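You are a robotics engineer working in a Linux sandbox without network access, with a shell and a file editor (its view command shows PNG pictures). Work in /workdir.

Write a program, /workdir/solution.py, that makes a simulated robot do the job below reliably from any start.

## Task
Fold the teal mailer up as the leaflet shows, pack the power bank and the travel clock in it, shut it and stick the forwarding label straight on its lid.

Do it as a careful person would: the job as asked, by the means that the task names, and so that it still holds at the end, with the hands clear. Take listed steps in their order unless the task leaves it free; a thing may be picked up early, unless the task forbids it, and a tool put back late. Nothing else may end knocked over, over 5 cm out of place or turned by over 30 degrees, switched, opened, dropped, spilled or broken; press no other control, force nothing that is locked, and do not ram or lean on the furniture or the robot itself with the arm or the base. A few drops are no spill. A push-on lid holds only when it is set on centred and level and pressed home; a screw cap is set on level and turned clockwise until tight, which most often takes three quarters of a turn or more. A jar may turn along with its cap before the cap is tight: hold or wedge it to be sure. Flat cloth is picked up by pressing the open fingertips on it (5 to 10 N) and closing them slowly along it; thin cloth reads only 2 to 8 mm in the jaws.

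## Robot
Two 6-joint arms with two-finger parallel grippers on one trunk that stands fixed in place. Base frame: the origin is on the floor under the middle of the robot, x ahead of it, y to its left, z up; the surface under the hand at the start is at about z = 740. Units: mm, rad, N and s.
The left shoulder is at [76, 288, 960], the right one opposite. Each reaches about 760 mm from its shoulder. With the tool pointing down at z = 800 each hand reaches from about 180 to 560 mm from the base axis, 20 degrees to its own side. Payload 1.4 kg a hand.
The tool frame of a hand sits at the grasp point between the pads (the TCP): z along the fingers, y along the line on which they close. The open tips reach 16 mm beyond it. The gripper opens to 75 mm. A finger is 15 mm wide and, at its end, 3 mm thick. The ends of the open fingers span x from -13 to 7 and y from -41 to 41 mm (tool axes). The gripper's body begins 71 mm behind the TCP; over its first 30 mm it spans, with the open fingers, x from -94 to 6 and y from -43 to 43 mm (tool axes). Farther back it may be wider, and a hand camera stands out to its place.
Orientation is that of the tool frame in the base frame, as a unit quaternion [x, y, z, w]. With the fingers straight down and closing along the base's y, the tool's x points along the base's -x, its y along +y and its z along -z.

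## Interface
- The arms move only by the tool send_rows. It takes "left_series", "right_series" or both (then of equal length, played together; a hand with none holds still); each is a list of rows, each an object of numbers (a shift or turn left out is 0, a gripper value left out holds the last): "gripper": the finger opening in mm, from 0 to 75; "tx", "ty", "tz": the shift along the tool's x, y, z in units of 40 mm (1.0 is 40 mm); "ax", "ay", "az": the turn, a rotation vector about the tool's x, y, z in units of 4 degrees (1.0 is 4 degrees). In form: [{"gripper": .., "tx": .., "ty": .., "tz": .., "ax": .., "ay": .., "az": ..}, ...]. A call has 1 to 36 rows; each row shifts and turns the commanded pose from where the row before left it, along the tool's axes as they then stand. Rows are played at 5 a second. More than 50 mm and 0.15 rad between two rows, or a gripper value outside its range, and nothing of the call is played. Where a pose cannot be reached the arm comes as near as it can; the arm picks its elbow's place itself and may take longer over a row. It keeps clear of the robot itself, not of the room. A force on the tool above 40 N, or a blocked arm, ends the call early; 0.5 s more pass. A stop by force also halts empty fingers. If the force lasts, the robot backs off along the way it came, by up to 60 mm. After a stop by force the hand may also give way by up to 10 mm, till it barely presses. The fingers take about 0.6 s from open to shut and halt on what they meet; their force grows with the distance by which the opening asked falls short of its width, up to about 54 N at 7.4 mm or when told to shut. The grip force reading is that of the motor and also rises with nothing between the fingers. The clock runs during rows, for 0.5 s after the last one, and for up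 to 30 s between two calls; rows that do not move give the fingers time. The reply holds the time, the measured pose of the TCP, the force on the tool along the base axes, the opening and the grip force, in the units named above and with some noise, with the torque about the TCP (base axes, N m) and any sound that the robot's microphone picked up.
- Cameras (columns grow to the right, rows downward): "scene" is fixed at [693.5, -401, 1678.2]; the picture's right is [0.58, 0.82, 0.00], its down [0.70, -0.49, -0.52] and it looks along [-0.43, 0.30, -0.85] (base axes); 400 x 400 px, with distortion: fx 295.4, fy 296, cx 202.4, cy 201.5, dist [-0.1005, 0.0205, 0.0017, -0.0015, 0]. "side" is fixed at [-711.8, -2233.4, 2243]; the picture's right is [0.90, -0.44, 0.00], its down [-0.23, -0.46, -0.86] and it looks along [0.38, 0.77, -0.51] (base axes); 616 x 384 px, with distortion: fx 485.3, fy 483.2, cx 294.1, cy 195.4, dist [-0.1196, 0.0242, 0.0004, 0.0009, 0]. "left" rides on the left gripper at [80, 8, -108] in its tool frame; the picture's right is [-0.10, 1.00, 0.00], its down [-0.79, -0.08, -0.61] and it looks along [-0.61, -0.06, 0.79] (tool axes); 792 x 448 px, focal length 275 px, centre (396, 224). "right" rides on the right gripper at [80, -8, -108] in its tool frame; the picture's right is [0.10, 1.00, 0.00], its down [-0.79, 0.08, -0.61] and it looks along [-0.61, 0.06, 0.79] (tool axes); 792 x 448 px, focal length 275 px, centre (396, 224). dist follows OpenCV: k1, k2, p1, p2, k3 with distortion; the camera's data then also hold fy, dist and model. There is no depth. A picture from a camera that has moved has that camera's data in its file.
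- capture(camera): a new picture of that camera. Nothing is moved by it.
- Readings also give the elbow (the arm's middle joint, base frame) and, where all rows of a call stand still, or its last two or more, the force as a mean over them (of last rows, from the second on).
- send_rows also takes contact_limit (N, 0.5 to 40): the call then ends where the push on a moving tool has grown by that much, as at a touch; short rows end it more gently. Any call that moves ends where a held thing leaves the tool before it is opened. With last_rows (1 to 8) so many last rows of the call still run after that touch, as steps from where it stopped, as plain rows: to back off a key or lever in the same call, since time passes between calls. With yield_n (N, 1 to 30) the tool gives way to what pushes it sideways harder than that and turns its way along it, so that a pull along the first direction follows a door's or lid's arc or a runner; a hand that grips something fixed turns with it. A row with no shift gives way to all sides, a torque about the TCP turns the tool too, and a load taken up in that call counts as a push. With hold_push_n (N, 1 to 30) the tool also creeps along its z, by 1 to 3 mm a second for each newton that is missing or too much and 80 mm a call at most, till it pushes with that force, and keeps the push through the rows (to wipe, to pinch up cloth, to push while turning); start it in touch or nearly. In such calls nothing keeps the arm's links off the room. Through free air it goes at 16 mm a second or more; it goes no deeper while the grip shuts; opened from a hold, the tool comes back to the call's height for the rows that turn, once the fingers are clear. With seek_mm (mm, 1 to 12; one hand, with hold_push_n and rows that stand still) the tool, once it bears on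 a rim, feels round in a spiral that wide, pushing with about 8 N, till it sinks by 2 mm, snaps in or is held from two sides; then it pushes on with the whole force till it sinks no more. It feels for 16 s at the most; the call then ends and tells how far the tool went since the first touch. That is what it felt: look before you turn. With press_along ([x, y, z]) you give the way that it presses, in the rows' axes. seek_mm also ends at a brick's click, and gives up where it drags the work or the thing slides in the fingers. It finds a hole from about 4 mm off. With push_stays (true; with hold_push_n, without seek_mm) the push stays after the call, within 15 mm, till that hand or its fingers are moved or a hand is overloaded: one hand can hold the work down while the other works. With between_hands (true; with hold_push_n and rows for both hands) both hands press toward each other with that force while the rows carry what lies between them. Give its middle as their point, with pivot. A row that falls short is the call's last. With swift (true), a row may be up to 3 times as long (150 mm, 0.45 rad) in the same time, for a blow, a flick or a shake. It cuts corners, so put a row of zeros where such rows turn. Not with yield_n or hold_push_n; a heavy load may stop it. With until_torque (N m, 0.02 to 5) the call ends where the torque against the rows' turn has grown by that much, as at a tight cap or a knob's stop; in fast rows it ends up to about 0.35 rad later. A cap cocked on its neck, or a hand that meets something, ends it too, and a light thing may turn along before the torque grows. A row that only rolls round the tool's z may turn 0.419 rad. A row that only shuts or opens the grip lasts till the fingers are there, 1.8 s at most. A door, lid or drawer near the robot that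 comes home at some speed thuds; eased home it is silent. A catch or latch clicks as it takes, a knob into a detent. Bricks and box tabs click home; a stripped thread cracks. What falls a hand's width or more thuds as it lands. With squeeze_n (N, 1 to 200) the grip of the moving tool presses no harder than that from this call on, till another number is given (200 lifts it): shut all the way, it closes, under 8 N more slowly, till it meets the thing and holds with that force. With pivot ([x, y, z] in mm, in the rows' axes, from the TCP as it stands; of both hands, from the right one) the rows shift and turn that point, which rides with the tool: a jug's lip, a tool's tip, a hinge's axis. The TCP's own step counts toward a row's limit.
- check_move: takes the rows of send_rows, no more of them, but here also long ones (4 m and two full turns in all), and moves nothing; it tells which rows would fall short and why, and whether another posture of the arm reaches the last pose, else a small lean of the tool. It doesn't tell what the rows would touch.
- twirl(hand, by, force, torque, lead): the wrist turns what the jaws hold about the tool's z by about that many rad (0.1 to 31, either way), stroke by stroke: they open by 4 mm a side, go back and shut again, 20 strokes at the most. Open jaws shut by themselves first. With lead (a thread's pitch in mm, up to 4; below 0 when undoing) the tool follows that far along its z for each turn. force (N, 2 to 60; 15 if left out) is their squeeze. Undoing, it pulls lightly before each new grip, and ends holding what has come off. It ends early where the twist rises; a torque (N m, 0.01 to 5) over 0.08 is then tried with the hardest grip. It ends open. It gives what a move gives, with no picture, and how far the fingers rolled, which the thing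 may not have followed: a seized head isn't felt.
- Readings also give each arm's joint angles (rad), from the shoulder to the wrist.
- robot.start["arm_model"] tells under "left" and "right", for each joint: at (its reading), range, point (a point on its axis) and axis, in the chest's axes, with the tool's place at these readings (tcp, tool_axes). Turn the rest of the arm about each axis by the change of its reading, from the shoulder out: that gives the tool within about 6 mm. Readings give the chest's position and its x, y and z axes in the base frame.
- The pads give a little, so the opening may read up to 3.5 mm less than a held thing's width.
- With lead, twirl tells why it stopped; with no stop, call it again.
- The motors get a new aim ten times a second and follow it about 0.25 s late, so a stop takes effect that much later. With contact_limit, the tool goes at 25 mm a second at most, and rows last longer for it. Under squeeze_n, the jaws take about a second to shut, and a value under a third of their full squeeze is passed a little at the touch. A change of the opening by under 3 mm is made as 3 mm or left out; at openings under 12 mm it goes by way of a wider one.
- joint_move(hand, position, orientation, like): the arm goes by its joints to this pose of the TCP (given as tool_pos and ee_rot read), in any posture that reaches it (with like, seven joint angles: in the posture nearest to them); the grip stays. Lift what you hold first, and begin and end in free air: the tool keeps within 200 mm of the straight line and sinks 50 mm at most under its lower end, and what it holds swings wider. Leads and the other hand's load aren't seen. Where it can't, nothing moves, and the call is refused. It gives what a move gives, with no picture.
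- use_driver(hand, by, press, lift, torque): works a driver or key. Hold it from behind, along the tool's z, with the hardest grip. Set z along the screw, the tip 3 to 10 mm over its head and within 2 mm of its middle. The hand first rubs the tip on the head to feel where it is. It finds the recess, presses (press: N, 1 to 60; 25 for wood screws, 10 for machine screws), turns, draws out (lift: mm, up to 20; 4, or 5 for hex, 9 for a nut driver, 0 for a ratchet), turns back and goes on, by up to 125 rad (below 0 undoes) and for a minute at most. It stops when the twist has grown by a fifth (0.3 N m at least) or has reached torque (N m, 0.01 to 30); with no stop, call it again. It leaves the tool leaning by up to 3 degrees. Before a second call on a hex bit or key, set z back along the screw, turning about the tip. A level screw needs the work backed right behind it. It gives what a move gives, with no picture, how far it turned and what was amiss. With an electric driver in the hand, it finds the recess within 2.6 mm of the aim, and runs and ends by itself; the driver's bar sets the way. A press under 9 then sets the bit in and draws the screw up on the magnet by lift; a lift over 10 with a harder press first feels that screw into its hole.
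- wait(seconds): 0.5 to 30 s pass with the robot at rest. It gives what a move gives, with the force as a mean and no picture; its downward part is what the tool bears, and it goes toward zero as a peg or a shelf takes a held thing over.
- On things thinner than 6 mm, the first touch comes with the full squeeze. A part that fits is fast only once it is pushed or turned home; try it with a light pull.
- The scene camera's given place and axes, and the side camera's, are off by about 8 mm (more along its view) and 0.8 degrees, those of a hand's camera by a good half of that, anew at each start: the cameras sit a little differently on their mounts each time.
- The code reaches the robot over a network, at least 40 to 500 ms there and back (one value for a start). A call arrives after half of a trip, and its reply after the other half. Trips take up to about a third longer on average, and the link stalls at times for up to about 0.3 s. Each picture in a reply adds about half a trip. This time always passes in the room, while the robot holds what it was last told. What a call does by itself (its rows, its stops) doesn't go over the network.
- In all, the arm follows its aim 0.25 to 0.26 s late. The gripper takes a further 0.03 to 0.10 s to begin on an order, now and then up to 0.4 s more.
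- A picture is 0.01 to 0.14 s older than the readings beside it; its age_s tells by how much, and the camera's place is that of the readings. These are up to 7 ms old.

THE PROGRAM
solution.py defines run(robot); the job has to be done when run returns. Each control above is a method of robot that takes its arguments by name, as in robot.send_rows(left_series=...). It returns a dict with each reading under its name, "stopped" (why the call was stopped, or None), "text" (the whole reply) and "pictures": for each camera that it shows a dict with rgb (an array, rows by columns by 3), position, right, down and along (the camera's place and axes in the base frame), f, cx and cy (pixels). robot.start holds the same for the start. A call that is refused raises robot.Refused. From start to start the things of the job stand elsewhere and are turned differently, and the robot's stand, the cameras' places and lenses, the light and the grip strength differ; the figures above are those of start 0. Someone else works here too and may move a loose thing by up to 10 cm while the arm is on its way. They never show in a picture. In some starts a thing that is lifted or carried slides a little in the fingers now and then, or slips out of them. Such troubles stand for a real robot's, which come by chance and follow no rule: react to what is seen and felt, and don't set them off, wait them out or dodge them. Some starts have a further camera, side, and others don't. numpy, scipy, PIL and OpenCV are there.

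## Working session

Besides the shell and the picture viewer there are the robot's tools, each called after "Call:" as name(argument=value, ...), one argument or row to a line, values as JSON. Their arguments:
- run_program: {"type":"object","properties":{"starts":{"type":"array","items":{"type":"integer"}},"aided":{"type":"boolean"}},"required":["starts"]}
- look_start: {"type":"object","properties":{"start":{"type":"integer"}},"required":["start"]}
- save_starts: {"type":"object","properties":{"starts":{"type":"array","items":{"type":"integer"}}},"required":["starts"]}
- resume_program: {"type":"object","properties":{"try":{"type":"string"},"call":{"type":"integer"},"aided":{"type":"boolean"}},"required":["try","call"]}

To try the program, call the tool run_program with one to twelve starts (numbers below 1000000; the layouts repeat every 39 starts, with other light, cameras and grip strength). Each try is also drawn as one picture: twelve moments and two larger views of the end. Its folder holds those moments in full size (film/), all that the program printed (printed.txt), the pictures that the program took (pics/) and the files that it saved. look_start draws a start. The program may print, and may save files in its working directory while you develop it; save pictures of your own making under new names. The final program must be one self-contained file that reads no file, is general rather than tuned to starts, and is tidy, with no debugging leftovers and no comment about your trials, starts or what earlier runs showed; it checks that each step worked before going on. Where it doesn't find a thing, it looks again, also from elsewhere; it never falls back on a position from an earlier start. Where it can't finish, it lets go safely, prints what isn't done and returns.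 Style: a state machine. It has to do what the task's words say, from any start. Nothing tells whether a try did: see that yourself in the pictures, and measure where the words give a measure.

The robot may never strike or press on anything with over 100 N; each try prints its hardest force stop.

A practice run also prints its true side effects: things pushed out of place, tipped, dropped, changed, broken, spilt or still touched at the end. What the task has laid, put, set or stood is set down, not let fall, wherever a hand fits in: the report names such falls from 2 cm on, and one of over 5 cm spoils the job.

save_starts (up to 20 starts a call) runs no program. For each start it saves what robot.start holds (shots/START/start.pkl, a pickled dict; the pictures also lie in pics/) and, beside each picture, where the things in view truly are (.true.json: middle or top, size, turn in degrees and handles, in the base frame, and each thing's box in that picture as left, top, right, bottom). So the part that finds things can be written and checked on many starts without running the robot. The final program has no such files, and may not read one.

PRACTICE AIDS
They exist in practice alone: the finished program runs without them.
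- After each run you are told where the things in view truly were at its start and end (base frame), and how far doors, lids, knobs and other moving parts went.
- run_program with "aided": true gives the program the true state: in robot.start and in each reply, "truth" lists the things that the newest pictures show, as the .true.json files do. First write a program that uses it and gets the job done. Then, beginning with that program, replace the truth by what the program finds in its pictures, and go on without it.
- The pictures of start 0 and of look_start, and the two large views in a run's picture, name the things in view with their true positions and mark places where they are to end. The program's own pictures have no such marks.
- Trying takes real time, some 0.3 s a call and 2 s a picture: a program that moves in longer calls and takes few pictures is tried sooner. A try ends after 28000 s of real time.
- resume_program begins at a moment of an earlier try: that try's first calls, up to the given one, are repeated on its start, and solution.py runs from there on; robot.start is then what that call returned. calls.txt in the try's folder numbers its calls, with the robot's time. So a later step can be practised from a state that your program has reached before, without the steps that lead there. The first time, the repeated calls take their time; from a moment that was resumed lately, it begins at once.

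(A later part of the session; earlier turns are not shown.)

```bash
cd /workdir; cat src/strokes.py
```

```text
# ---------------------------------------------------------------- strokes
#
# Most strokes are laid out in a crease's frame: x out along the unfolded panel, y along the crease, z the way
# it folds. The fingers close across the crease. 'side' is the end of the crease that the camera faces, 'lean'
# tilts the hand toward its camera, 'roll' tilts it the way the panel folds.

LENGTH = {'outer': WALL, 'front': FRONT_END - FLOOR_Y, 'front_ear': 50.6, 'back_ear': 50.6, 'wing': 53.0, 'inner': INNER_END - INNER_X, 'tuck': TUCK_END - TUCK_Y}


def side_panels(end):
    return [name + end for name in ('outer', 'top', 'inner', 'front_ear', 'back_ear')]


def across(side, lean, roll):
    return rot_y(-roll) @ pointing(-UP, vectors(0, side, 0)) @ rot_y(-lean)


def fingertip(lean, offset=0.0):
    """The tool point that touches first when the hand leans; offset picks a finger."""
    return vectors(np.clip(0.4 * lean, -4, 4), offset, 16)


def pinch_stroke(name, push=14, length=None, gap=6, inward=0.2):
    """One fingertip pins the card behind a crease, the other catches the flap's edge, and the hand rolls it up."""
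    length = length or LENGTH[name.rstrip('RL')]
    inside = WIDE - length - gap

    def build(shape, side, lean, roll, along):
        crease, start = BLANK.crease(name, shape), shape[BLANK.index[name]]
        touches = (name, BLANK.names[BLANK.parent[BLANK.index[name]]])

        def leg(rolls, heights, opening, angles, press=0.0, inward=0.0):
            point = fingertip(lean, -side * opening / 2)
            poses = crease @ placed(across(side, lean, rolls), vectors(-inside, along, heights), point)
            return Leg(poses, opening, BLANK.changed(shape, **{name: angles}), fingertip(lean, -side * 28), touches,
                       push * press, -UP - inward * crease[:3, 0])
        steps = np.array([0.5, 1, 1, 0.7, 0.4])
        return 0.05 * np.abs(lean - 10) + 0.25 * (55 - roll), {
            'near': leg(-2.4, np.array([55, 9]), WIDE, start),
            'press': leg(-2.4, np.array([5, 1, -2, -2, 0, 0, 0]), WIDE, start, np.array([0, 0, 0, 0, 0.3, 0.65, 1])),
            'shut': leg(-2.4, np.array([0]), length + inside, start, 1, inward),
            'roll': leg(roll * steps, 0, length + inside - 2, 45 * steps, 1, inward),
            'open': leg(0.4 * roll, np.array([0]), WIDE, 20, 0.7),
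            'leave': leg(roll * np.array([0.4, 0.2]), np.array([25, 60]), WIDE, 20)}
    return build


def hold_stroke(panels, at):
    """Both open fingertips press flat panels to the table."""
    def build(shape, x, y, facing, lean, opening=50.0):
        R = rot_z(facing) @ across(1, lean, 0)
        shape = BLANK.changed(shape, **dict.fromkeys(panels, 0.0))

        def leg(heights, press):
            poses = placed(R, vectors(at[0] + x, at[1] + y, heights), fingertip(lean))
            return Leg(poses, opening, shape, fingertip(lean), panels, press)
        return 0.04 * np.abs(lean - 10), {
            'near': leg(np.array([50, 12]), 0), 'press': leg(np.array([4, 0, 0, 0]), np.array([0, 4, 8, 10]))}
    return build


def held(name, lean, side, along, depth, angles):
    """The tool's frame, in a crease's frame, with a flap between its fingers."""
    reach = LENGTH[name.rstrip('RL')] - depth
    return placed(across(side, lean, angles - 90), vectors(reach * cos(angles), along, reach * sin(angles)), fingertip(lean))


def bite_legs(name, shape, side, lean, along, slope, aloft=False):
    """The fingers come down a slope, one under a raised flap and one over it, and shut. Also gives their depth."""
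    length, crease, start = LENGTH[name.rstrip('RL')], BLANK.crease(name, shape), shape[BLANK.index[name]]
    R, point = across(side, lean, slope - 90), fingertip(lean)
    depth = 22.0 if aloft else np.minimum(24, (length * sin(start) - 4.0) / sin(slope))
    opening = 54.0 if aloft else 36.0
    aside = opening / 2 - (27 if name == 'tuck' else 6 if aloft else np.clip((start - 10) / 4, 2, 16))
    u = length * cos(start) - depth * cos(slope) - aside * sin(slope)
    z = length * sin(start) - depth * sin(slope) + aside * cos(slope)
    way = np.array([60, 34])
    outside = (u + way * cos(slope), z + way * sin(slope)) if start > 30 or aloft else (u + 26, z + np.array([40, 0]))
    return depth, {
        'near': Leg(crease @ placed(R, vectors(outside[0], along, outside[1]), point), opening, shape),
        'in': Leg(crease @ placed(R, vectors(u, along, z), point), opening, shape, touches=(name,)),
        'shut': Leg(crease @ held(name, lean, side, along, depth, slope), 0.0, shape, touches=(name,))}


def wall_stroke(ear, end=156, rest=92, aloft=False, push=16):
    """A hand takes an ear by its faces, and by it folds the ear's wall right over and back upright."""
    wall = ear.split('_')[0]

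    def build(shape, side, lean, along, slope, middle, last):
        depth, legs = bite_legs(ear, shape, side, lean, along, slope, aloft)

        def leg(angles, opening=0.0, back=0.0, press=0.0):
            bends = middle + np.where(angles < 90, slope - middle, 1.1 * (middle - last)) * cos(angles)
            poses = BLANK.crease(ear, BLANK.changed(shape, **{wall: angles})) @ held(ear, lean, side, along, depth, bends)
            return Leg(poses @ frame(None, -np.reshape(back, (-1, 1)) * UP), opening,
                       BLANK.changed(shape, **{wall: angles, ear: bends}), touches=(ear,), press=press)
        legs.update(over=leg(np.linspace(14, end, 10), press=np.linspace(1, 4, 10)),
                    iron=leg(np.full(3, end), press=push * np.array([0.5, 0.8, 1])),
                    back=leg(np.linspace(end - 16, rest, 4), press=np.linspace(5, 1, 4)),
                    leave=leg(np.array([rest, rest]), 36.0, [15, 50]))
        return 0.08 * np.abs(slope - 35) + 0.05 * np.abs(last), legs
    return build


def flap_stroke(name, end=154, push=16):
    """A hand takes a raised flap by its faces, folds it right over and brings it back upright."""
    def build(shape, side, lean, along, slope):
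        depth, legs = bite_legs(name, shape, side, lean, along, slope)

        def leg(angles, opening=0.0, back=0.0, press=0.0):
            poses = BLANK.crease(name, shape) @ held(name, lean, side, along, depth, angles)
            return Leg(poses @ frame(None, -np.reshape(back, (-1, 1)) * UP), opening,
                       BLANK.changed(shape, **{name: angles}), touches=(name,), press=press)
        legs.update(over=leg(np.linspace(70, end, 6), press=np.linspace(1, 4, 6)),
                    iron=leg(np.full(3, end), press=push * np.array([0.5, 0.8, 1])),
                    back=leg(np.linspace(end - 16, 92, 4), press=np.linspace(5, 1, 4)),
                    leave=leg(np.array([90, 90]), 36.0, [15, 50]))
        return 0.08 * np.abs(slope - 35) + 0.05 * np.abs(lean), legs
    return build


def clamp_stroke(name, push=7.0):
    """A hand takes a standing panel, or a rolled side, by its faces."""
    rolled = name.startswith('outer')
    layers, touches = (3.4, side_panels(name[-1])) if rolled else (0.0, (name,))

    def build(shape, side, lean, along):
        grip = BLANK.crease(name, shape) @ frame(None, (-layers, 0, 0)) @ held(name, lean, side, along, 24, shape[BLANK.index[name]])

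        def leg(back, opening, press=0.0):
            return Leg(grip @ frame(None, -np.reshape(back, (-1, 1)) * UP), opening, shape, touches=touches, press=press)
        return 0.05 * np.abs(lean - 10), {
            'near': leg([70, 42], 30.0), 'in': leg([0], 30.0), 'press': leg([0], 0.0, push)}
    return build


def poke_stroke(name, radius, push, end=158, sink=0.0, rest=78):
    """The shut fingertips push a flap right over, and let it come back."""
    point = np.array([0, 0, 12.0])

    def build(shape, up, along, lean, twist, first, last):
        crease, start = BLANK.crease(name, shape), shape[BLANK.index[name]]

        def leg(angles, gap, press=0.0, back=0.0):
            slopes = first + (last - first) * np.clip(angles / 130, 0, 1)
            R = across(up, lean, slopes - 90) @ rot_z(twist)
            place = vectors(radius * cos(angles) + gap * sin(angles), along, radius * sin(angles) - gap * cos(angles))
            way = rotate(crease[:3, :3], vectors(-sin(angles), 0, cos(angles))) - sink * np.clip(angles / 45 - 1.5, 0, 1)[:, None] * UP
            poses = crease @ placed(R, place, point) @ frame(None, -np.reshape(back, (-1, 1)) * UP)
            return Leg(poses, 0.0, BLANK.changed(shape, **{name: angles}), point, (name,), press, way)
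        over, back = np.linspace(start, end, 9), np.linspace(end - 18, rest, 4)
        return 0.05 * np.abs(first + 35) + 0.04 * np.abs(last - 45) + 0.06 * np.abs(lean - 35), {
            'near': leg(np.array([start, start]), np.array([20, 14]), back=[45, 0]),
            'over': leg(over, 6, push * np.clip((over - start) / 25, 0, 1)),
            'back': leg(back, 6, push * (back - rest) / 70),
            'leave': leg(np.array([rest, rest]), 14, back=[5, 55])}
    return build


def roll_stroke(end, moment=160.0):
    """One fingertip rolls a side up and over; the other finger backs the outer wall, and the two shut on it."""
    panels = [name + end for name in ('outer', 'top', 'inner')]

    def build(shape, side, lean, along, first):
        crease = BLANK.crease(panels[0], shape)

        def leg(outer, top, inner, radius, slopes, load=0.0, drag=0.0, back=0.0, opening=None):
            outer, top, inner, radius, slopes = (np.asarray(v, float) for v in (outer, top, inner, radius, slopes))
            shapes, flap = BLANK.changed(shape, **dict(zip(panels, (outer, top, inner)))), outer + top + inner
            u = WALL * cos(outer) + 7 * cos(outer + top) + radius * cos(flap) + 3 * sin(flap)
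            z = WALL * sin(outer) + 7 * sin(outer + top) + radius * sin(flap) - 3 * cos(flap)
            if opening is None:
                opening = np.where(flap > 140, (6 - u) / sin(slopes), np.clip(z - 25, 4, 50))
            point = fingertip(lean, -side * opening / 2)
            poses = crease @ placed(across(side, lean, slopes - 90), vectors(u, along, z), point)
            lever = np.where(top > 25, radius + 7 * (inner < 20), np.hypot(u, z))
            way = vectors(-sin(flap) * (flap < 180), 0, cos(flap)) + drag * vectors(cos(flap), 0, sin(flap))
            return Leg(poses @ frame(None, -np.reshape(back, (-1, 1)) * UP), opening, shapes, fingertip(lean), panels,
                       load * moment / lever, rotate(crease[:3, :3], way))
        rise = np.array([12, 24, 38, 52, 66, 80, 90, 90])
        return 0.06 * np.abs(lean - 20) + 0.2 * np.abs(first - 35), {
            'near': leg([5, 5], 0, 0, 44, first, back=[70, 30]),
            'up': leg(rise, [0, 0, 2, 4, 6, 7, 8, 30], [0, 0, 2, 4, 6, 6, 6, 8], [44, 44, 44, 42, 40, 38, 36, 34],
                      first + (58 - first) * np.clip(rise / 45 - 1, 0, 1), load=1),
            'over': leg(90, [50, 70, 88, 90], [10, 12, 16, 32], 33, [58, 62, 68, 74], load=1),
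            'down': leg(90, 90, [48, 62, 74], [36, 40, 44], [82, 90, 90], load=1, drag=1),
            'shut': leg(90, 90, [88], 48, 90),
            'leave': leg([90, 90], 90, 88, 48, 90, back=[0, 75], opening=30.0)}
    return build


def ear_clamp(ear, push=7.0, upright=88.0):
    """A hand takes a folded ear from above, and by it holds the ear's wall upright."""
    wall = ear.split('_')[0]
    up = 1 if ear in ('back_earR', 'front_earL') else -1

    def build(shape, lean, depth):
        def leg(shape, back, opening, press=0.0):
            grip = held(ear, lean - 90, -up, up * (FLOOR_Y + 27), depth, shape[BLANK.index[ear]])
            poses = BLANK.crease(ear, shape) @ grip @ frame(None, -np.reshape(back, (-1, 1)) * UP)
            return Leg(poses, opening, shape, touches=('front_ear' + ear[-1], 'back_ear' + ear[-1]), press=press)
        return 0.05 * np.abs(lean - 25), {
            'near': leg(shape, [85, 50], 36.0), 'in': leg(shape, [0], 36.0),
            'press': leg(BLANK.changed(shape, **{wall: upright, ear: 90.0}), [0], 0.0, push)}
    return build


def nudge_stroke(end, radius=125.0, upright=95.0):
    """The shut fingertips push the back wall upright, from behind a wing."""
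    point, s = np.array([0, 0, 12.0]), 1 if end == 'R' else -1

    def build(shape, lean, slope, twist):
        crease, start = BLANK.crease('back', shape), shape[BLANK.index['back']]

        def leg(angles, gap, back=0.0):
            angles = np.asarray(angles, float)
            place = vectors(radius * cos(angles) + gap * sin(angles), -s * 108, radius * sin(angles) - gap * cos(angles))
            poses = crease @ placed(across(-s, lean, slope - 90) @ rot_z(twist), place, point)
            return Leg(poses @ frame(None, -np.reshape(back, (-1, 1)) * UP), 0.0, BLANK.changed(shape, back=angles),
                       point, ('wing' + end,))
        return 0.05 * np.abs(slope - 50), {
            'near': leg([start, start], 20, [50, 0]), 'push': leg(np.linspace(start, upright, 4), 6),
            'leave': leg([84, 84], 20, [0, 50])}
    return build


def seat_stroke(end, push=20.0):
    """The fingertips press across a rolled side's ridge, so that its tabs go home."""
    def build(shape, facing, tilt, along):
        R = rot_x(tilt) @ rot_z(facing) @ across(1, 0, 0)

        def leg(heights, press=0.0):
            poses = placed(R, vectors(SIGN[end] * (FLOOR_X - 5), along, heights), TIP_END)
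            return Leg(poses, 0.0, shape, TIP_END, side_panels(end), press)
        return 0.05 * np.abs(tilt) + 0.05 * np.abs(along), {
            'near': leg(np.array([115, 74])), 'press': leg(np.array([63, 63, 63, 63]), push * np.array([0, 0.3, 0.7, 1]))}
    return build


def thing_stroke(pose, half, slack=20.0):
    """A hand takes a flat thing across its width, or sets it down; the pose is that of its underside."""
    def build(shape, facing, lean, tilt, skew, along):
        R = rot_z(skew) @ rot_y(tilt) @ across(facing, lean, 0)
        opening = np.minimum(2 * half[0] + slack + 0.8 * np.abs(skew), WIDE)
        grip = pose @ placed(R, vectors(0, along - 4 * facing * sin(lean), 3 + (half[0] + 6) * np.abs(sin(tilt))), fingertip(lean))

        def leg(heights, opening):
            return Leg(frame(None, np.reshape(heights, (-1, 1)) * UP) @ grip, opening, shape, fingertip(lean))
        return 0.05 * np.abs(lean - 25) + 0.6 * np.abs(tilt) + 0.3 * np.abs(skew) + 0.1 * np.abs(along), {
            'near': leg([85, 30], opening), 'in': leg([0], opening)}
    return build


def tuck_stroke(end=105.0):
    """A hand takes the tuck flap by its faces and folds it forward while the lid leans back."""
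    def build(shape, side, lean, along, slope, back):
        depth, legs = bite_legs('tuck', shape, side, lean, along, slope, aloft=True)

        def leg(lids, tucks, opening=0.0, away=0.0, press=0.0):
            both = BLANK.changed(shape, lid=lids, tuck=tucks)
            poses = BLANK.crease('tuck', both) @ held('tuck', lean, side, along, depth, tucks)
            return Leg(poses @ frame(None, -np.reshape(away, (-1, 1)) * UP), opening, both, touches=('tuck',), press=press)
        t = np.linspace(0.25, 1, 4)
        legs.update(over=leg(-back * t, slope + (end - slope) * t, press=5),
                    back=leg(-back * (1 - t), end * (1 - 0.45 * t), press=4 * (1 - t)),
                    leave=leg(0 * back, np.full(2, 0.55 * end), 36.0, [15, 50]))
        return 0.05 * np.abs(lean) + 0.2 * back, legs
    return build


def curl_stroke(name, radius, push, rest=90):
    """One fingertip rolls a flap over; the other gets behind the panel that bears it, and the two shut on both."""
    touches = (name, 'lid', 'tuck')

    def build(shape, side, lean, along, first, last):
        crease, start = BLANK.crease(name, shape), shape[BLANK.index[name]]

        def leg(angles, gap, press=0.0, back=0.0):
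            angles = np.asarray(angles, float)
            slopes = first + (last - first) * np.clip(angles / 130, 0, 1)
            u, z = radius * cos(angles) + gap * sin(angles), radius * sin(angles) - gap * cos(angles)
            opening = np.interp(angles, [95, 140, 180], [radius + 22, radius * sin(140) + 6, 0]) + 4 * (angles > 165)
            poses = crease @ placed(across(side, lean, slopes - 90), vectors(u, along, z), fingertip(lean, -side * opening / 2))
            way = rotate(crease[:3, :3], vectors(-sin(angles), 0, cos(angles) * (angles < 90)))
            return Leg(poses @ frame(None, -np.reshape(back, (-1, 1)) * UP), opening, BLANK.changed(shape, **{name: angles}),
                       fingertip(lean), touches, press, way)
        over, back = np.linspace(start, 145, 8), np.linspace(150, rest, 4)
        return 0.05 * np.abs(first + 20) + 0.2 * np.abs(last) + 0.04 * np.abs(np.abs(lean) - 30), {
            'near': leg([start, start], np.array([20, 14]), back=[45, 0]),
            'over': leg(over, 3, push * np.clip((over - start) / 25, 0, 1)),
            'shut': leg([160, 172], 2),
            'back': leg(back, 3, push * (back - rest) / 70),
            'leave': leg([rest, rest], 14, back=[5, 55])}
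    return build


def close_stroke(bend=111.0, radius=39.0, behind=50.0):
    """One finger bends the tuck in and the other lowers the lid, till the tuck is behind the front wall; then it presses."""
    chord = radius * cos(bend) + CARD / 2 * sin(bend) + behind, radius * sin(bend) + CARD / 2 * (1 - cos(bend))
    span, pitch = np.hypot(*chord), np.degrees(np.arctan2(*chord))

    def build(shape, side, lean, along):
        def leg(lids, tucks, pitches, opening, place, finger, inward=0.0, down=0.0, back=0.0):
            lids, tucks = np.broadcast_arrays(np.asarray(lids, float), np.asarray(tucks, float))
            both, opening = BLANK.changed(shape, lid=lids, tuck=tucks), np.asarray(opening, float)
            R, crease = across(side, lean, -90 - np.asarray(pitches)), BLANK.crease('tuck', both)
            poses = crease @ placed(R, vectors(place[0], along, place[1]), fingertip(lean, finger * side * opening / 2))
            way = rotate(crease[..., :3, :3], vectors(-np.asarray(inward), 0, down))
            return Leg(poses @ frame(None, -np.reshape(back, (-1, 1)) * UP), opening, both, fingertip(lean), ('lid', 'tuck'), 1.0, way)

        def on_tuck(lids, tucks, gap=CARD / 2, **rest):
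            tucks = np.asarray(tucks, float)
            place = radius * cos(tucks) + gap * sin(tucks), radius * sin(tucks) - gap * cos(tucks)
            opening = span + 0.45 * (bend - np.maximum(tucks, 92))
            return leg(lids, tucks, np.interp(tucks, [45, 100], [0, pitch]), opening, place, -1, **rest)

        def on_lid(lids, pitches, opening, **rest):
            return leg(lids, 90.0, pitches, opening, (-behind, -CARD / 2), 1, **rest)
        lid, tuck = shape[BLANK.index['lid']], shape[BLANK.index['tuck']]
        return 0.05 * np.abs(lean) + 0.05 * np.abs(along), {
            'near': on_tuck(lid, [tuck, tuck], np.array([14, 10]), back=[50, 0]),
            'over': on_tuck(lid + np.linspace(0, 12, 5), np.linspace(tuck, 96, 5), inward=[0, 1.5, 3.5, 5, 5], down=[0, 0.5, 0.5, 0, -0.5]),
            'shut': on_tuck(lid + 14, [(96 + bend) / 2, bend], inward=4.5),
            'swing': on_tuck(np.linspace(lid + 14, 50, 4)[1:], np.full(3, bend), inward=[4, 3.5, 3], down=1.2),
            'lower': on_tuck([56, 63, 69], np.full(3, bend), inward=3, down=1.2),
            'press': on_lid([71, 74, 82, 92, 92], [58, 72, 80, 80, 80], [span, span + 6, 72, 72, 72], inward=[1.5, 0, 0, 0, 0], down=[3, 3.5, 4, 5, 8]),
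            'leave': on_lid([90, 90], 80, 72, back=[12, 70])}
    return build


LABEL = np.array([35.0, 50.0])
LID_TOP = WALL + CARD / 2


def label_grip(side, lean, slope, place):
    return placed(across(side, lean, slope - 90), place, fingertip(lean))


def peel_stroke(edge, depth=15.0):
    """A hand takes the label by its overhang and peels it off; edge is the frame of that edge, x pointing off it."""
    def build(shape, side, lean, slope):
        def leg(out, up, opening):
            return Leg(edge @ label_grip(side, lean, slope, vectors(out - depth, 0, up)), opening, shape, fingertip(lean))
        way = np.array([70, 32])
        return 0.3 * (slope - 25) + 0.1 * np.abs(lean), {
            'near': leg(way * cos(slope), way * sin(slope), 44.0), 'in': leg(np.zeros(1), 0, 44.0),
            'peel': leg(np.array([0, -8, -16, -10]), np.array([12, 30, 55, 90]), 0.0)}
    return build


def lay_stroke(x, depth=15.0):
    """A hand lays the label on the lid, far edge first, and draws its finger out from under it."""
    free = 2 * LABEL[0] - depth

    def build(shape, facing, side, lean, slope):
        far = frame(rot_z(facing), (x, 2, LID_TOP)) @ frame(None, (-LABEL[0], 0, 0))

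        def leg(out, up, opening):
            return Leg(far @ label_grip(side, lean, slope, vectors(out, 0, up)), opening, shape, fingertip(lean), ('lid', 'tuck', 'back', 'front'))
        down = slope * np.array([1, 0.7, 0.4, 0])
        return 0.3 * (slope - 20), {
            'near': leg(free * cos(slope), free * sin(slope) + np.array([45, 14]), 0.0),
            'down': leg(free * cos(down), np.maximum(free * sin(down), 4), 0.0),
            'out': leg(free + np.array([2, 20, 45, 60]), np.array([7, 7, 12, 45]), 10.0)}
    return build
```

```bash
cd /workdir; cat exp.py; cat dry.py; cat last.sh brief.sh; cat tmp/lay.py
```

```text
def pokes(ear):
    al = 1 if ear in ('back_earR', 'front_earL') else -1
    return [Family(poke_stroke(ear, 40, 2.2, 156), up=(1, -1), along=[al * 90], lean=(20, 32, 45, 58), twist=range(0, 360, 30), first=(-35, -20, -5), last=(15, 30, 45))]
CL = [Family(clamp_stroke('front'), side=(1, -1), lean=(-15, 0, 15, 30), along=(-40, -20, 0, 20, 40))]

def low(ear, end=152):
    al = 1 if ear in ('back_earR', 'front_earL') else -1
    return [Family(poke_stroke(ear, 40, 2.2, end, .5), up=[al], along=[al * 76, al * 82], lean=(35, 45, 55), twist=range(0, 360, 30), first=(-20, -5, 10), last=(15, 30))]

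def fixed(st): return [Family(st.family.build, **{k: list(v) for k, v in st.values.items()})]

def roll(L, end, hold, nudge=True):
    s = 1 if end == 'R' else -1; name = 'outer' + end
    sh = L.belief.shape.copy(); L.belief.expect('back', 88, 1)
    w, h = L.pair([Family(roll_stroke(end), side=(1, -1), lean=(10, 20, 30), along=(-15, 0, 15), first=[35])], hold)
    L.belief.expect('back', sh[2], 1); L.clamp(h); L.shift(press=5); L.upright(89, 5)
    if nudge: L.nudge(L.choose(Family(nudge_stroke(end, upright=104), lean=(20, 35, 50, 60), slope=(50, 65, 80, 90), twist=range(0, 360, 30)), hands=[w.hand]))
    L.tilt(s, 8)
    near = w.legs['near']; L.travel(w.hand, L.belief.box() @ near.poses[0], 4); L.leg(w, 'near', part=slice(1, 2), rest=1)
    L.rig.move(w.hand, L.belief.box() @ near.poses[1] @ frame(None, (0, 0, 30)), step=6, rest=2)
    L.shift(press=7); L.leg(w, 'up', part=slice(0, 5), step=8); L.probe('up', w, name); L.look(w.hand, 3, 1); L.extra['roll'] = w.values; L.save('up' + end)
    L.leg(w, 'up', part=slice(5, 8), step=8); L.probe('up', w, name)
    offset = L.follow(w, 'over', name); L.save('over' + end)
    for i in range(3): L.leg(w, 'down', part=slice(i, i + 1), step=5, rest=1); L.probe('down', w, name)
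    L.leg(w, 'shut', step=4, rest=2, squeeze_n=20); L.probe('shut', w, name)
    L.rig.grip(w.hand, 0, squeeze_n=30, rest=5); L.probe('shut', w, name)
    T = L.arms[w.hand].tool; L.rig.grip(w.hand, 20, rest=1); L.rig.move(w.hand, frame(None, 16 * UP) @ T, rest=1); L.rig.grip(w.hand, 0, squeeze_n=7, rest=6); L.probe('light', w, name)
    L.rig.move(w.hand, [T] * 2, forces=-10 * UP, step=3, rest=2); L.probe('slid', w, name); L.rig.move(w.hand, [T] * 2, rest=1)
    L.rig.grip(w.hand, 30, squeeze_n=200); L.probe('open', w, name); L.leg(w, 'leave'); L.look(w.hand, 2, .5); L.state('rolled'); L.home(w.hand)
    L.unclamp(); L.home(h.hand); L.sync(h.hand); L.state('free'); L.save('rolled' + end)

def WP(e): return [Family(poke_stroke('wing'+e,40,3.5,160),up=[SIGN[e]],along=[SIGN[e]*172],lean=(20,35,50,65),twist=range(0,360,30),first=(-35,-20,-5),last=(15,30,45,70))]
def SC(*ends): return [Family(clamp_stroke('outer'+e),side=(1,-1),lean=(15,30,45),along=(-25,0,25)) for e in ends]
TK=[Family(tuck_stroke(85),side=(1,-1),lean=(-30,-15,0,15,30),along=(-25,0,25),slope=[3],back=(5,10,15))]
CS=[Family(close_stroke(116, 37),side=(1,-1),lean=(-30,-15,0,15,30),along=(-25,0,25))]

def spot(L, name):
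    t = L.robot.truth[name]; return inverse(L.belief.box()) @ frame(rot_z(t['yaw']), (t['centre'][0] - 2, t['centre'][1] + 1, 740))

def lift(L, name, half, h, families):
    for _ in range(5):
        t = L.robot.truth[name]; take = None
        for k, values in enumerate(families):
            try: take = L.choose(Family(thing_stroke(spot(L, name), half), **values), hands=[h]); break
            except Setback: pass
        near = take.legs['near']; L.travel(h, L.belief.box() @ near.poses[0], near.openings[0])
        L.leg(take, 'near', part=slice(1, 2), rest=1); L.rig.settle(h, L.belief.box() @ near.poses[1], near.point); L.robot.capture(camera=h)
        if np.linalg.norm(np.array(L.robot.truth[name]['centre']) - t['centre']) < 3: break
    L.leg(take, 'in', step=8, rest=2); L.rig.settle(h, L.belief.box() @ take.legs['in'].poses[0], near.point)
    L.say('gripped', L.rig.grip(h, 0, squeeze_n=25, rest=6)); L.robot.capture(camera=h)
    L.leg(take, 'near', part=slice(None, None, -1), openings=0, rest=1); L.robot.capture(camera=h); L.say(L.arms[h].width, L.robot.now.get(name))
    return take, k

def lower(L, name, put):
    h = put.hand; near = put.legs['near']; L.travel(h, frame(None, 25 * UP) @ L.belief.box() @ near.poses[0], 0); L.look(h, 2, .5)
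    L.leg(put, 'near', openings=0, rest=1); L.rig.settle(h, L.belief.box() @ near.poses[1], near.point); L.probe('over', put, 'outerR')
    L.leg(put, 'in', openings=0, step=5, rest=2); L.probe('down', put, 'outerR'); L.say(L.robot.now.get(name))
    L.rig.grip(h, near.openings[0], squeeze_n=200); L.leg(put, 'near', part=slice(None, None, -1), rest=1); L.robot.capture(camera=h); L.say(L.robot.now.get(name))

def pack(L, name, x):
    t = L.robot.truth[name]; half = np.array(t['size']) / 2; del L.planner.blocks[name]
    put = L.choose(Family(thing_stroke(frame(None, (x, 4, 1.4)), half, 8), facing=(1, -1), lean=(30, 35), tilt=[-np.sign(x) * 10], skew=[0], along=[0]), hands=['right']); h = put.hand
    direct = dict(facing=(1, -1), lean=put.values['lean'], tilt=(0, 5, -5), skew=(0, 10, -10), along=[0])
    wide = dict(facing=(1, -1), lean=(25, 35, 45), tilt=(0, 5, -5, 10, -10), skew=(0, 10, -10, 18, -18), along=[0, 15, -15])
    take, k = lift(L, name, half, h, [direct, wide])
    if k:
        same = {n: list(v) for n, v in take.values.items()}
        park = L.choose(*[Family(thing_stroke(inverse(L.belief.box()) @ frame(rot_z(yaw), (480, -380, 740)), half), **same) for yaw in range(0, 360, 30) if abs(wrap(2 * (yaw - 90))) < 70], hands=[h])
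        lower(L, name, park); lift(L, name, half, h, [direct])
    lower(L, name, put)

def CW(e): return [Family(curl_stroke('wing'+e,33,4),side=(1,-1),lean=(-50,-35,-20,0,20,35,50),along=[SIGN[e]*176],first=(-35,-20,0),last=(0,12))]
def wing(L, e):
    name = 'wing' + e
    w, h = L.pair(CW(e), SC('R', 'L') + CL); L.clamp(h); L.shift(press=6)
    near = w.legs['near']; L.travel(w.hand, L.belief.box() @ near.poses[0], near.openings[0]); L.look(w.hand, 2, .5); w.reshape(L.belief.shape); near = w.legs['near']
    L.leg(w, 'near', part=slice(1, 2), rest=1); L.rig.settle(w.hand, L.belief.box() @ near.poses[1], near.point)
    L.leg(w, 'over', part=slice(0, 6), step=8); L.probe('over', w, name); L.leg(w, 'over', part=slice(6, 8), step=8, rest=1); L.probe('over', w, name)
    L.leg(w, 'shut', step=5, rest=3, squeeze_n=15); L.probe('shut', w, name)
    L.leg(w, 'back', step=6, squeeze_n=200); L.probe('back', w, name); L.leg(w, 'leave'); L.belief.expect(name, 88, 3); L.look(w.hand, 2, .5); L.state('curled')
    L.home(w.hand); L.unclamp(); L.home(h.hand); L.state('free'); L.save(name)

def tuck(L):
    w = L.choose(*TK); L.bite(w, 'tuck')
    L.leg(w, 'over', step=8, rest=2); L.probe('over', w, 'tuck'); L.state(cams=['scene']); L.leg(w, 'back', step=8, rest=2); L.probe('back', w, 'tuck')
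    L.rig.grip(w.hand, 36); L.leg(w, 'leave'); L.belief.expect('tuck', 60, 3); L.sync(w.hand); L.state('tucked'); L.home(w.hand); L.state('free'); L.save('tuck')

def vee(L, w, tag):
    L.robot.capture(camera='scene'); a = true_angles(L.robot); m = L.robot.truth['teal mailer']; arm = L.arms[w.hand]
    for k in ('lid', 'tuck'):
        if k in a: L.belief.expect(k, a[k], 1)
    off = L.extra['off']
    K = frame(rot_z(m['yaw'] + off[2]), (m['centre'][0] + off[0], m['centre'][1] + off[1], 741.4)) @ BLANK.crease('tuck', L.belief.shape); side, lean = w.values['side'][0], w.values['lean'][0]
    A, B = (apply(inverse(K) @ arm.tool, fingertip(lean, s * side * arm.width / 2)) for s in (1, -1))
    L.say(tag, 'lid', a.get('lid'), 'tuck', a.get('tuck'), 'A', A, 'B r %.0f a %.0f' % (np.hypot(B[0], B[2]), np.degrees(np.arctan2(B[2], B[0]))), 'w', arm.width, 'F', K[:3, :3].T @ arm.force, m['centre'], m['yaw'], m['tilt'])
    return L.belief.angle('lid'), L.belief.angle('tuck')

def close(L):
    w = L.choose(*CS); h = w.hand; arm = L.arms[h]
    near = w.legs['near']; L.travel(w.hand, L.belief.box() @ near.poses[0], near.openings[0]); L.look(w.hand, 2, .5); w.reshape(L.belief.shape); near = w.legs['near']
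    m = L.robot.truth['teal mailer']; L.extra['off'] = L.belief.mean[L.belief.PLACE][[0, 1, 5]] - [*m['centre'][:2], m['yaw']]
    L.leg(w, 'near', part=slice(1, 2), rest=1); L.rig.settle(w.hand, L.belief.box() @ near.poses[1], near.point)
    offset = np.zeros(3); tight = 0
    def go(name, i, radial=True, times=3):
        nonlocal offset
        leg = w.legs[name]
        for _ in range(times):
            box = L.belief.box(); pose = box @ leg.poses[i]
            L.rig.move(h, frame(None, offset) @ pose, leg.openings[i] - tight, box[:3, :3] @ leg.forces[i], leg.point, step=7, rest=1)
            error = apply(pose, leg.point) - apply(arm.tool, leg.point)
            if not radial:
                u = (box @ BLANK.crease('tuck', leg.shape[i]))[:3, 0]; error -= u * (u @ error)
            offset = offset + 0.8 * error; offset *= min(1, 22 / np.linalg.norm(offset))
            if np.linalg.norm(error) < 3: break
        return vee(L, w, f'{name}{i} e {box[:3, :3].T @ error} o {box[:3, :3].T @ offset}')
    for i in (1, 2, 3, 4): go('over', i, times=2)
    go('shut', 0); lid, tuck = go('shut', 1); L.robot.capture(camera=h)
    def tighten(tuck):
        nonlocal tight
        for _ in range(3):
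            if tuck >= 107: break
            tight += 3.1; L.rig.grip(h, arm.opening - 3.1); lid, tuck = vee(L, w, 'tighter')
    pass
    for i in range(3): lid, tuck = go('swing', i, True, 3)
    L.robot.capture(camera=h)
    for i in range(3): go('lower', i, True, 2)
    L.robot.capture(camera=h); tight = 0
    for i in range(5): go('press', i, True, 2 if i < 3 else 1)
    L.leg(w, 'leave', step=6); vee(L, w, 'left'); L.sync(w.hand); L.home(w.hand); L.state('end', cams=['scene']); L.save('closed')

def label(L):
    t = L.robot.truth['forwarding label']; c = np.array(t['centre']) + (-2, 1, 0); h = 'left'; arm = L.arms[h]
    L.planner.blocks['feeder'] = Block(frame(rot_z(t['yaw'] + 90), c) @ frame(None, (49, 0, -38)), (60, 60, 37))
    edge = inverse(L.belief.box()) @ frame(rot_z(t['yaw'] - 90), c) @ frame(None, (35, 0, 0))
    w = L.choose(Family(peel_stroke(edge), side=[1], lean=[0], slope=[25]), hands=[h])
    def see(tag, *cams):
        for cam in cams: L.robot.capture(camera=cam)
        L.say(tag, 'tip', L.tip(h), arm.width, arm.force, L.robot.now.get('forwarding label'))
    near = w.legs['near']; L.travel(h, L.belief.box() @ near.poses[0], near.openings[0]); L.leg(w, 'near', part=slice(1, 2), rest=1); L.rig.settle(h, L.belief.box() @ near.poses[1], near.point)
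    L.leg(w, 'in', step=6, rest=1); L.rig.settle(h, L.belief.box() @ w.legs['in'].poses[0], near.point); see('in', h)
    L.rig.grip(h, 0, rest=4); see('shut', h)
    for i in range(4): L.leg(w, 'peel', part=slice(i, i + 1), step=5, rest=1); see('peel', h if i % 2 else 'scene')
    L.save('peeled')
    w = L.choose(Family(lay_stroke(12), facing=(90, -90), side=[1], lean=[0], slope=(20, 25, 30, 35)), hands=[h])
    near = w.legs['near']; L.travel(h, L.belief.box() @ near.poses[0], 0); L.rig.settle(h, L.belief.box() @ near.poses[0], near.point)
    L.travel('right', frame(rot_z(45) @ rot_y(-25) @ DOWN, L.belief.box()[:3, 3] + (20, -170, 110)), WIDE); see('near', 'right'); L.save('above')
    L.leg(w, 'near', part=slice(1, 2), rest=1); L.rig.settle(h, L.belief.box() @ near.poses[1], near.point); see('near', 'right')
    for i in range(4): L.leg(w, 'down', part=slice(i, i + 1), step=4, rest=1); L.rig.settle(h, L.belief.box() @ w.legs['down'].poses[i], near.point, 2); see('down', 'right')
    L.save('laid')
    L.rig.grip(h, 10, rest=2); see('open', 'right')
    for i in range(4): L.leg(w, 'out', part=slice(i, i + 1), step=5, rest=1); see('out', 'right')
    L.home(); L.state('end', cams=['scene']); L.save('labelled')

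def trial(robot):
    L = Lab(robot, '/workdir/runs/083_start34/ck_closed.pkl')
    c = np.array([555, 296, 815.]); h = 'left'; arm = L.arms[h]
    L.planner.blocks['feeder'] = Block(frame(rot_z(-37), c) @ frame(None, (49, 0, -38)), (60, 60, 37))
    E = frame(rot_z(-217), c) @ frame(None, (35, 0, 0))
    def see(tag, *cams):
        for cam in cams: L.robot.capture(camera=cam)
        l, f = L.robot.now.get('forwarding label', {}), L.robot.now.get('label feeder', {}); T = inverse(E) @ arm.tool
        L.say(tag, 'tip', apply(T, TIP_END), 'slope %.0f' % np.degrees(np.arctan2(-T[2, 2], -T[0, 2])), arm.width, 'F', E[:3, :3].T @ arm.force, l.get('centre'), l.get('tilt'), l.get('foot_top_z'), f.get('centre'), f.get('tilt'))
    Y0 = -44
    w = L.choose(Family(peel_stroke(inverse(L.belief.box()) @ E @ frame(None, (0, Y0, 0))), side=[1], lean=[0], slope=[20]), hands=[h])
    near = w.legs['near']; L.travel(h, L.belief.box() @ near.poses[0], near.openings[0]); L.leg(w, 'near', part=slice(1, 2), rest=1); L.rig.settle(h, L.belief.box() @ near.poses[1], near.point)
    L.leg(w, 'in', step=6, rest=1); L.rig.settle(h, L.belief.box() @ w.legs['in'].poses[0], near.point); watch(L, 'right', c); see('in', 'right')
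    L.rig.grip(h, 0, rest=4); see('shut', 'right'); L.save('corner')
    for s, f, way in ((40, 5, 50), (55, 5, 70), (55, 9, 70), (55, 13, 70), (55, 16, 90)):
        pose = E @ label_grip(1, 0, s, (-24 + 9 * cos(s), Y0, 9 * sin(s)))
        L.rig.move(h, [pose] * 3, forces=E[:3, :3] @ (f * vectors(cos(way), 0, sin(way))), rest=5); see(f'   pull {f}', 'right')
    see('end', h)
"""Kinematic dry run of solution.py: catches crashes and unreachable poses."""
import sys,os,pickle,runpy,numpy as np
os.makedirs('/workdir/tmp/dry',exist_ok=True);os.chdir('/workdir/tmp/dry')
S=runpy.run_path('/workdir/solution.py');G=S['run'].__globals__
Rotation=G['Rotation'];N=sys.argv[1] if len(sys.argv)>1 else '3'
class Fake:
    class Refused(Exception):pass
    def __init__(s):
        s.start=pickle.load(open(f'/workdir/shots/{N}/start.pkl','rb'));s.arms=None
        import json
        s.start['truth']=json.load(open(f'/workdir/shots/{N}/pics/000_scene.true.json'))['things'];s.pics=s.start['pictures']
    def link(s):
        if s.arms is None:
            import gc
            rig=[o for o in gc.get_objects() if type(o).__name__=='Rig'][0]
            s.rig=rig;s.arms=rig.arms;s.q={h:a.q.copy() for h,a in s.arms.items()};s.w={h:a.width for h,a in s.arms.items()};s.clock=0
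    def reply(s):
        r=dict(s.start);r['pictures']={};r['stopped']=None;r['text']='';r['clock']=s.clock;r['truth']=[]
        for h,a in s.arms.items():
            T=a.chain.forward(s.q[h])[0];r[h+'_tool_pos']=T[:3,3];r[h+'_ee_rot']=Rotation.from_matrix(T[:3,:3]).as_quat()
            r[h+'_joint angles']=np.insert(s.q[h],2,0);r[h+'_grip_width']=s.w[h]
        return r
    def send_rows(s,**kw):
        s.link()
        for h,a in s.arms.items():
            rows=kw.get(h+'_series')
            if not rows:continue
            assert len(rows)<=36
            for r in rows:
                assert 40*np.linalg.norm([r.get(k,0) for k in('tx','ty','tz')])<=50 and np.radians(4*np.linalg.norm([r.get(k,0) for k in('ax','ay','az')]))<=.15
                if 'gripper' in r: s.w[h]=max(r['gripper'],2)
            s.q[h]=a.q_command-np.clip(a.q_command-s.q[h],-a.FRICTION,a.FRICTION);n=len(rows)
        s.clock+=.7+.2*n
        return s.reply()
    def wait(s,seconds): s.link();s.clock+=seconds;return s.reply()
    def check_move(s,**kw): return {'text':''}
    def capture(s,camera):
        s.link();p=dict(s.pics[camera]);p['rgb']=np.zeros_like(p['rgb'])
        if camera in s.arms:
            a=s.arms[camera];C=a.chain.forward(s.q[camera])[0]@a.model.mount
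            p.update(position=C[:3,3],right=C[:3,0],down=C[:3,1],along=C[:3,2])
        return {'pictures':{camera:p},'truth':[],'text':''}
f=Fake()
try: S['run'](f);print('dry done, clock',round(getattr(f,'clock',0)))
finally: os.system('grep -e chose -e pair -e Error -e Setback -e line dev.txt')
#!/bin/bash
cd /workdir/runs; d=$(ls -d [0-9]* | tail -1); echo $d; cat $d/dev.txt | cut -c1-${1:-260} | tail -${2:-80}
#!/bin/bash
/workdir/last.sh 240 ${1:-60} | sed 's/ i[LR]=[0-9]*//g; s/ o[LR]=[0-9]*//g; s/ t[LR]=[0-9]*//g; s/ [fb]e[LR]=[0-9]*//g'; date
from lib import *
import time
st=pickle.load(open('/workdir/shots/3/start.pkl','rb'));A={h:Arm(h,st) for h in HANDS}
B=Belief({h:A[h].model for h in HANDS});P=Planner(A,B)
FLAT=np.zeros(BLANK.count)
def box(x,y,yaw): return frame(rot_z(yaw),(x,y,TABLE_Z+CARD/2))
def show(s): return s.hand[0]+' '+' '.join(f'{k}={v[0]:.0f}' for k,v in s.values.items())+f' m={s.margin:.0f} s={s.score:.0f}'
def nm(i): return 'tip' if i%18<7 and i<36 else 'fin' if i<36 else 'palm' if i<48 else 'cyl' if i<53 else 'cam' if i<60 else 'wrist' if i<65 else 'arm'
def explain(s,bx):
    arm=A[s.hand]
    for n,leg in s.legs.items():
        q,spare=arm.model.solve(bx@leg.poses,exact=False);balls=Bulk.centres(arm.model.links(q),leg.openings)
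        card=BLANK.gaps(bx@BLANK.frames(leg.shape),balls)-Bulk.RADII+Bulk.AT_WORK;card[:,leg.touches,:Bulk.FINGERS]=np.inf
        room=P.room_gaps(balls)+Bulk.AT_WORK;i=np.unravel_index(card.argmin(),card.shape);j=np.unravel_index(room.argmin(),room.shape)
        print(f'  {n}: spare {spare.min():.0f}@{spare.argmin()} q{np.degrees(q[spare.argmin()]).round()} card {card.min():.0f}@{i[0]} {BLANK.names[i[1]]} {nm(i[2])} room {room.min():.0f}@{j[0]} {nm(j[1])} body {P.body_gap(balls).min():.0f}')
def best(fam,bx,shape,hands=HANDS,limit=300):
    out=[]
    cost,poses=fam.poses(shape)
    for h in hands:
        spare=A[h].model.solve(bx@poses,exact=False)[1].min(1);bound=np.minimum(spare,14)-cost
        for r in np.argsort(-bound)[:limit]:
            if out and max(o.score for o in out)>=bound[r]: break
            s=Stroke(fam,r,h,shape);P.rate(s,bx);out.append(s)
    return max(out,key=lambda s:s.score)
```

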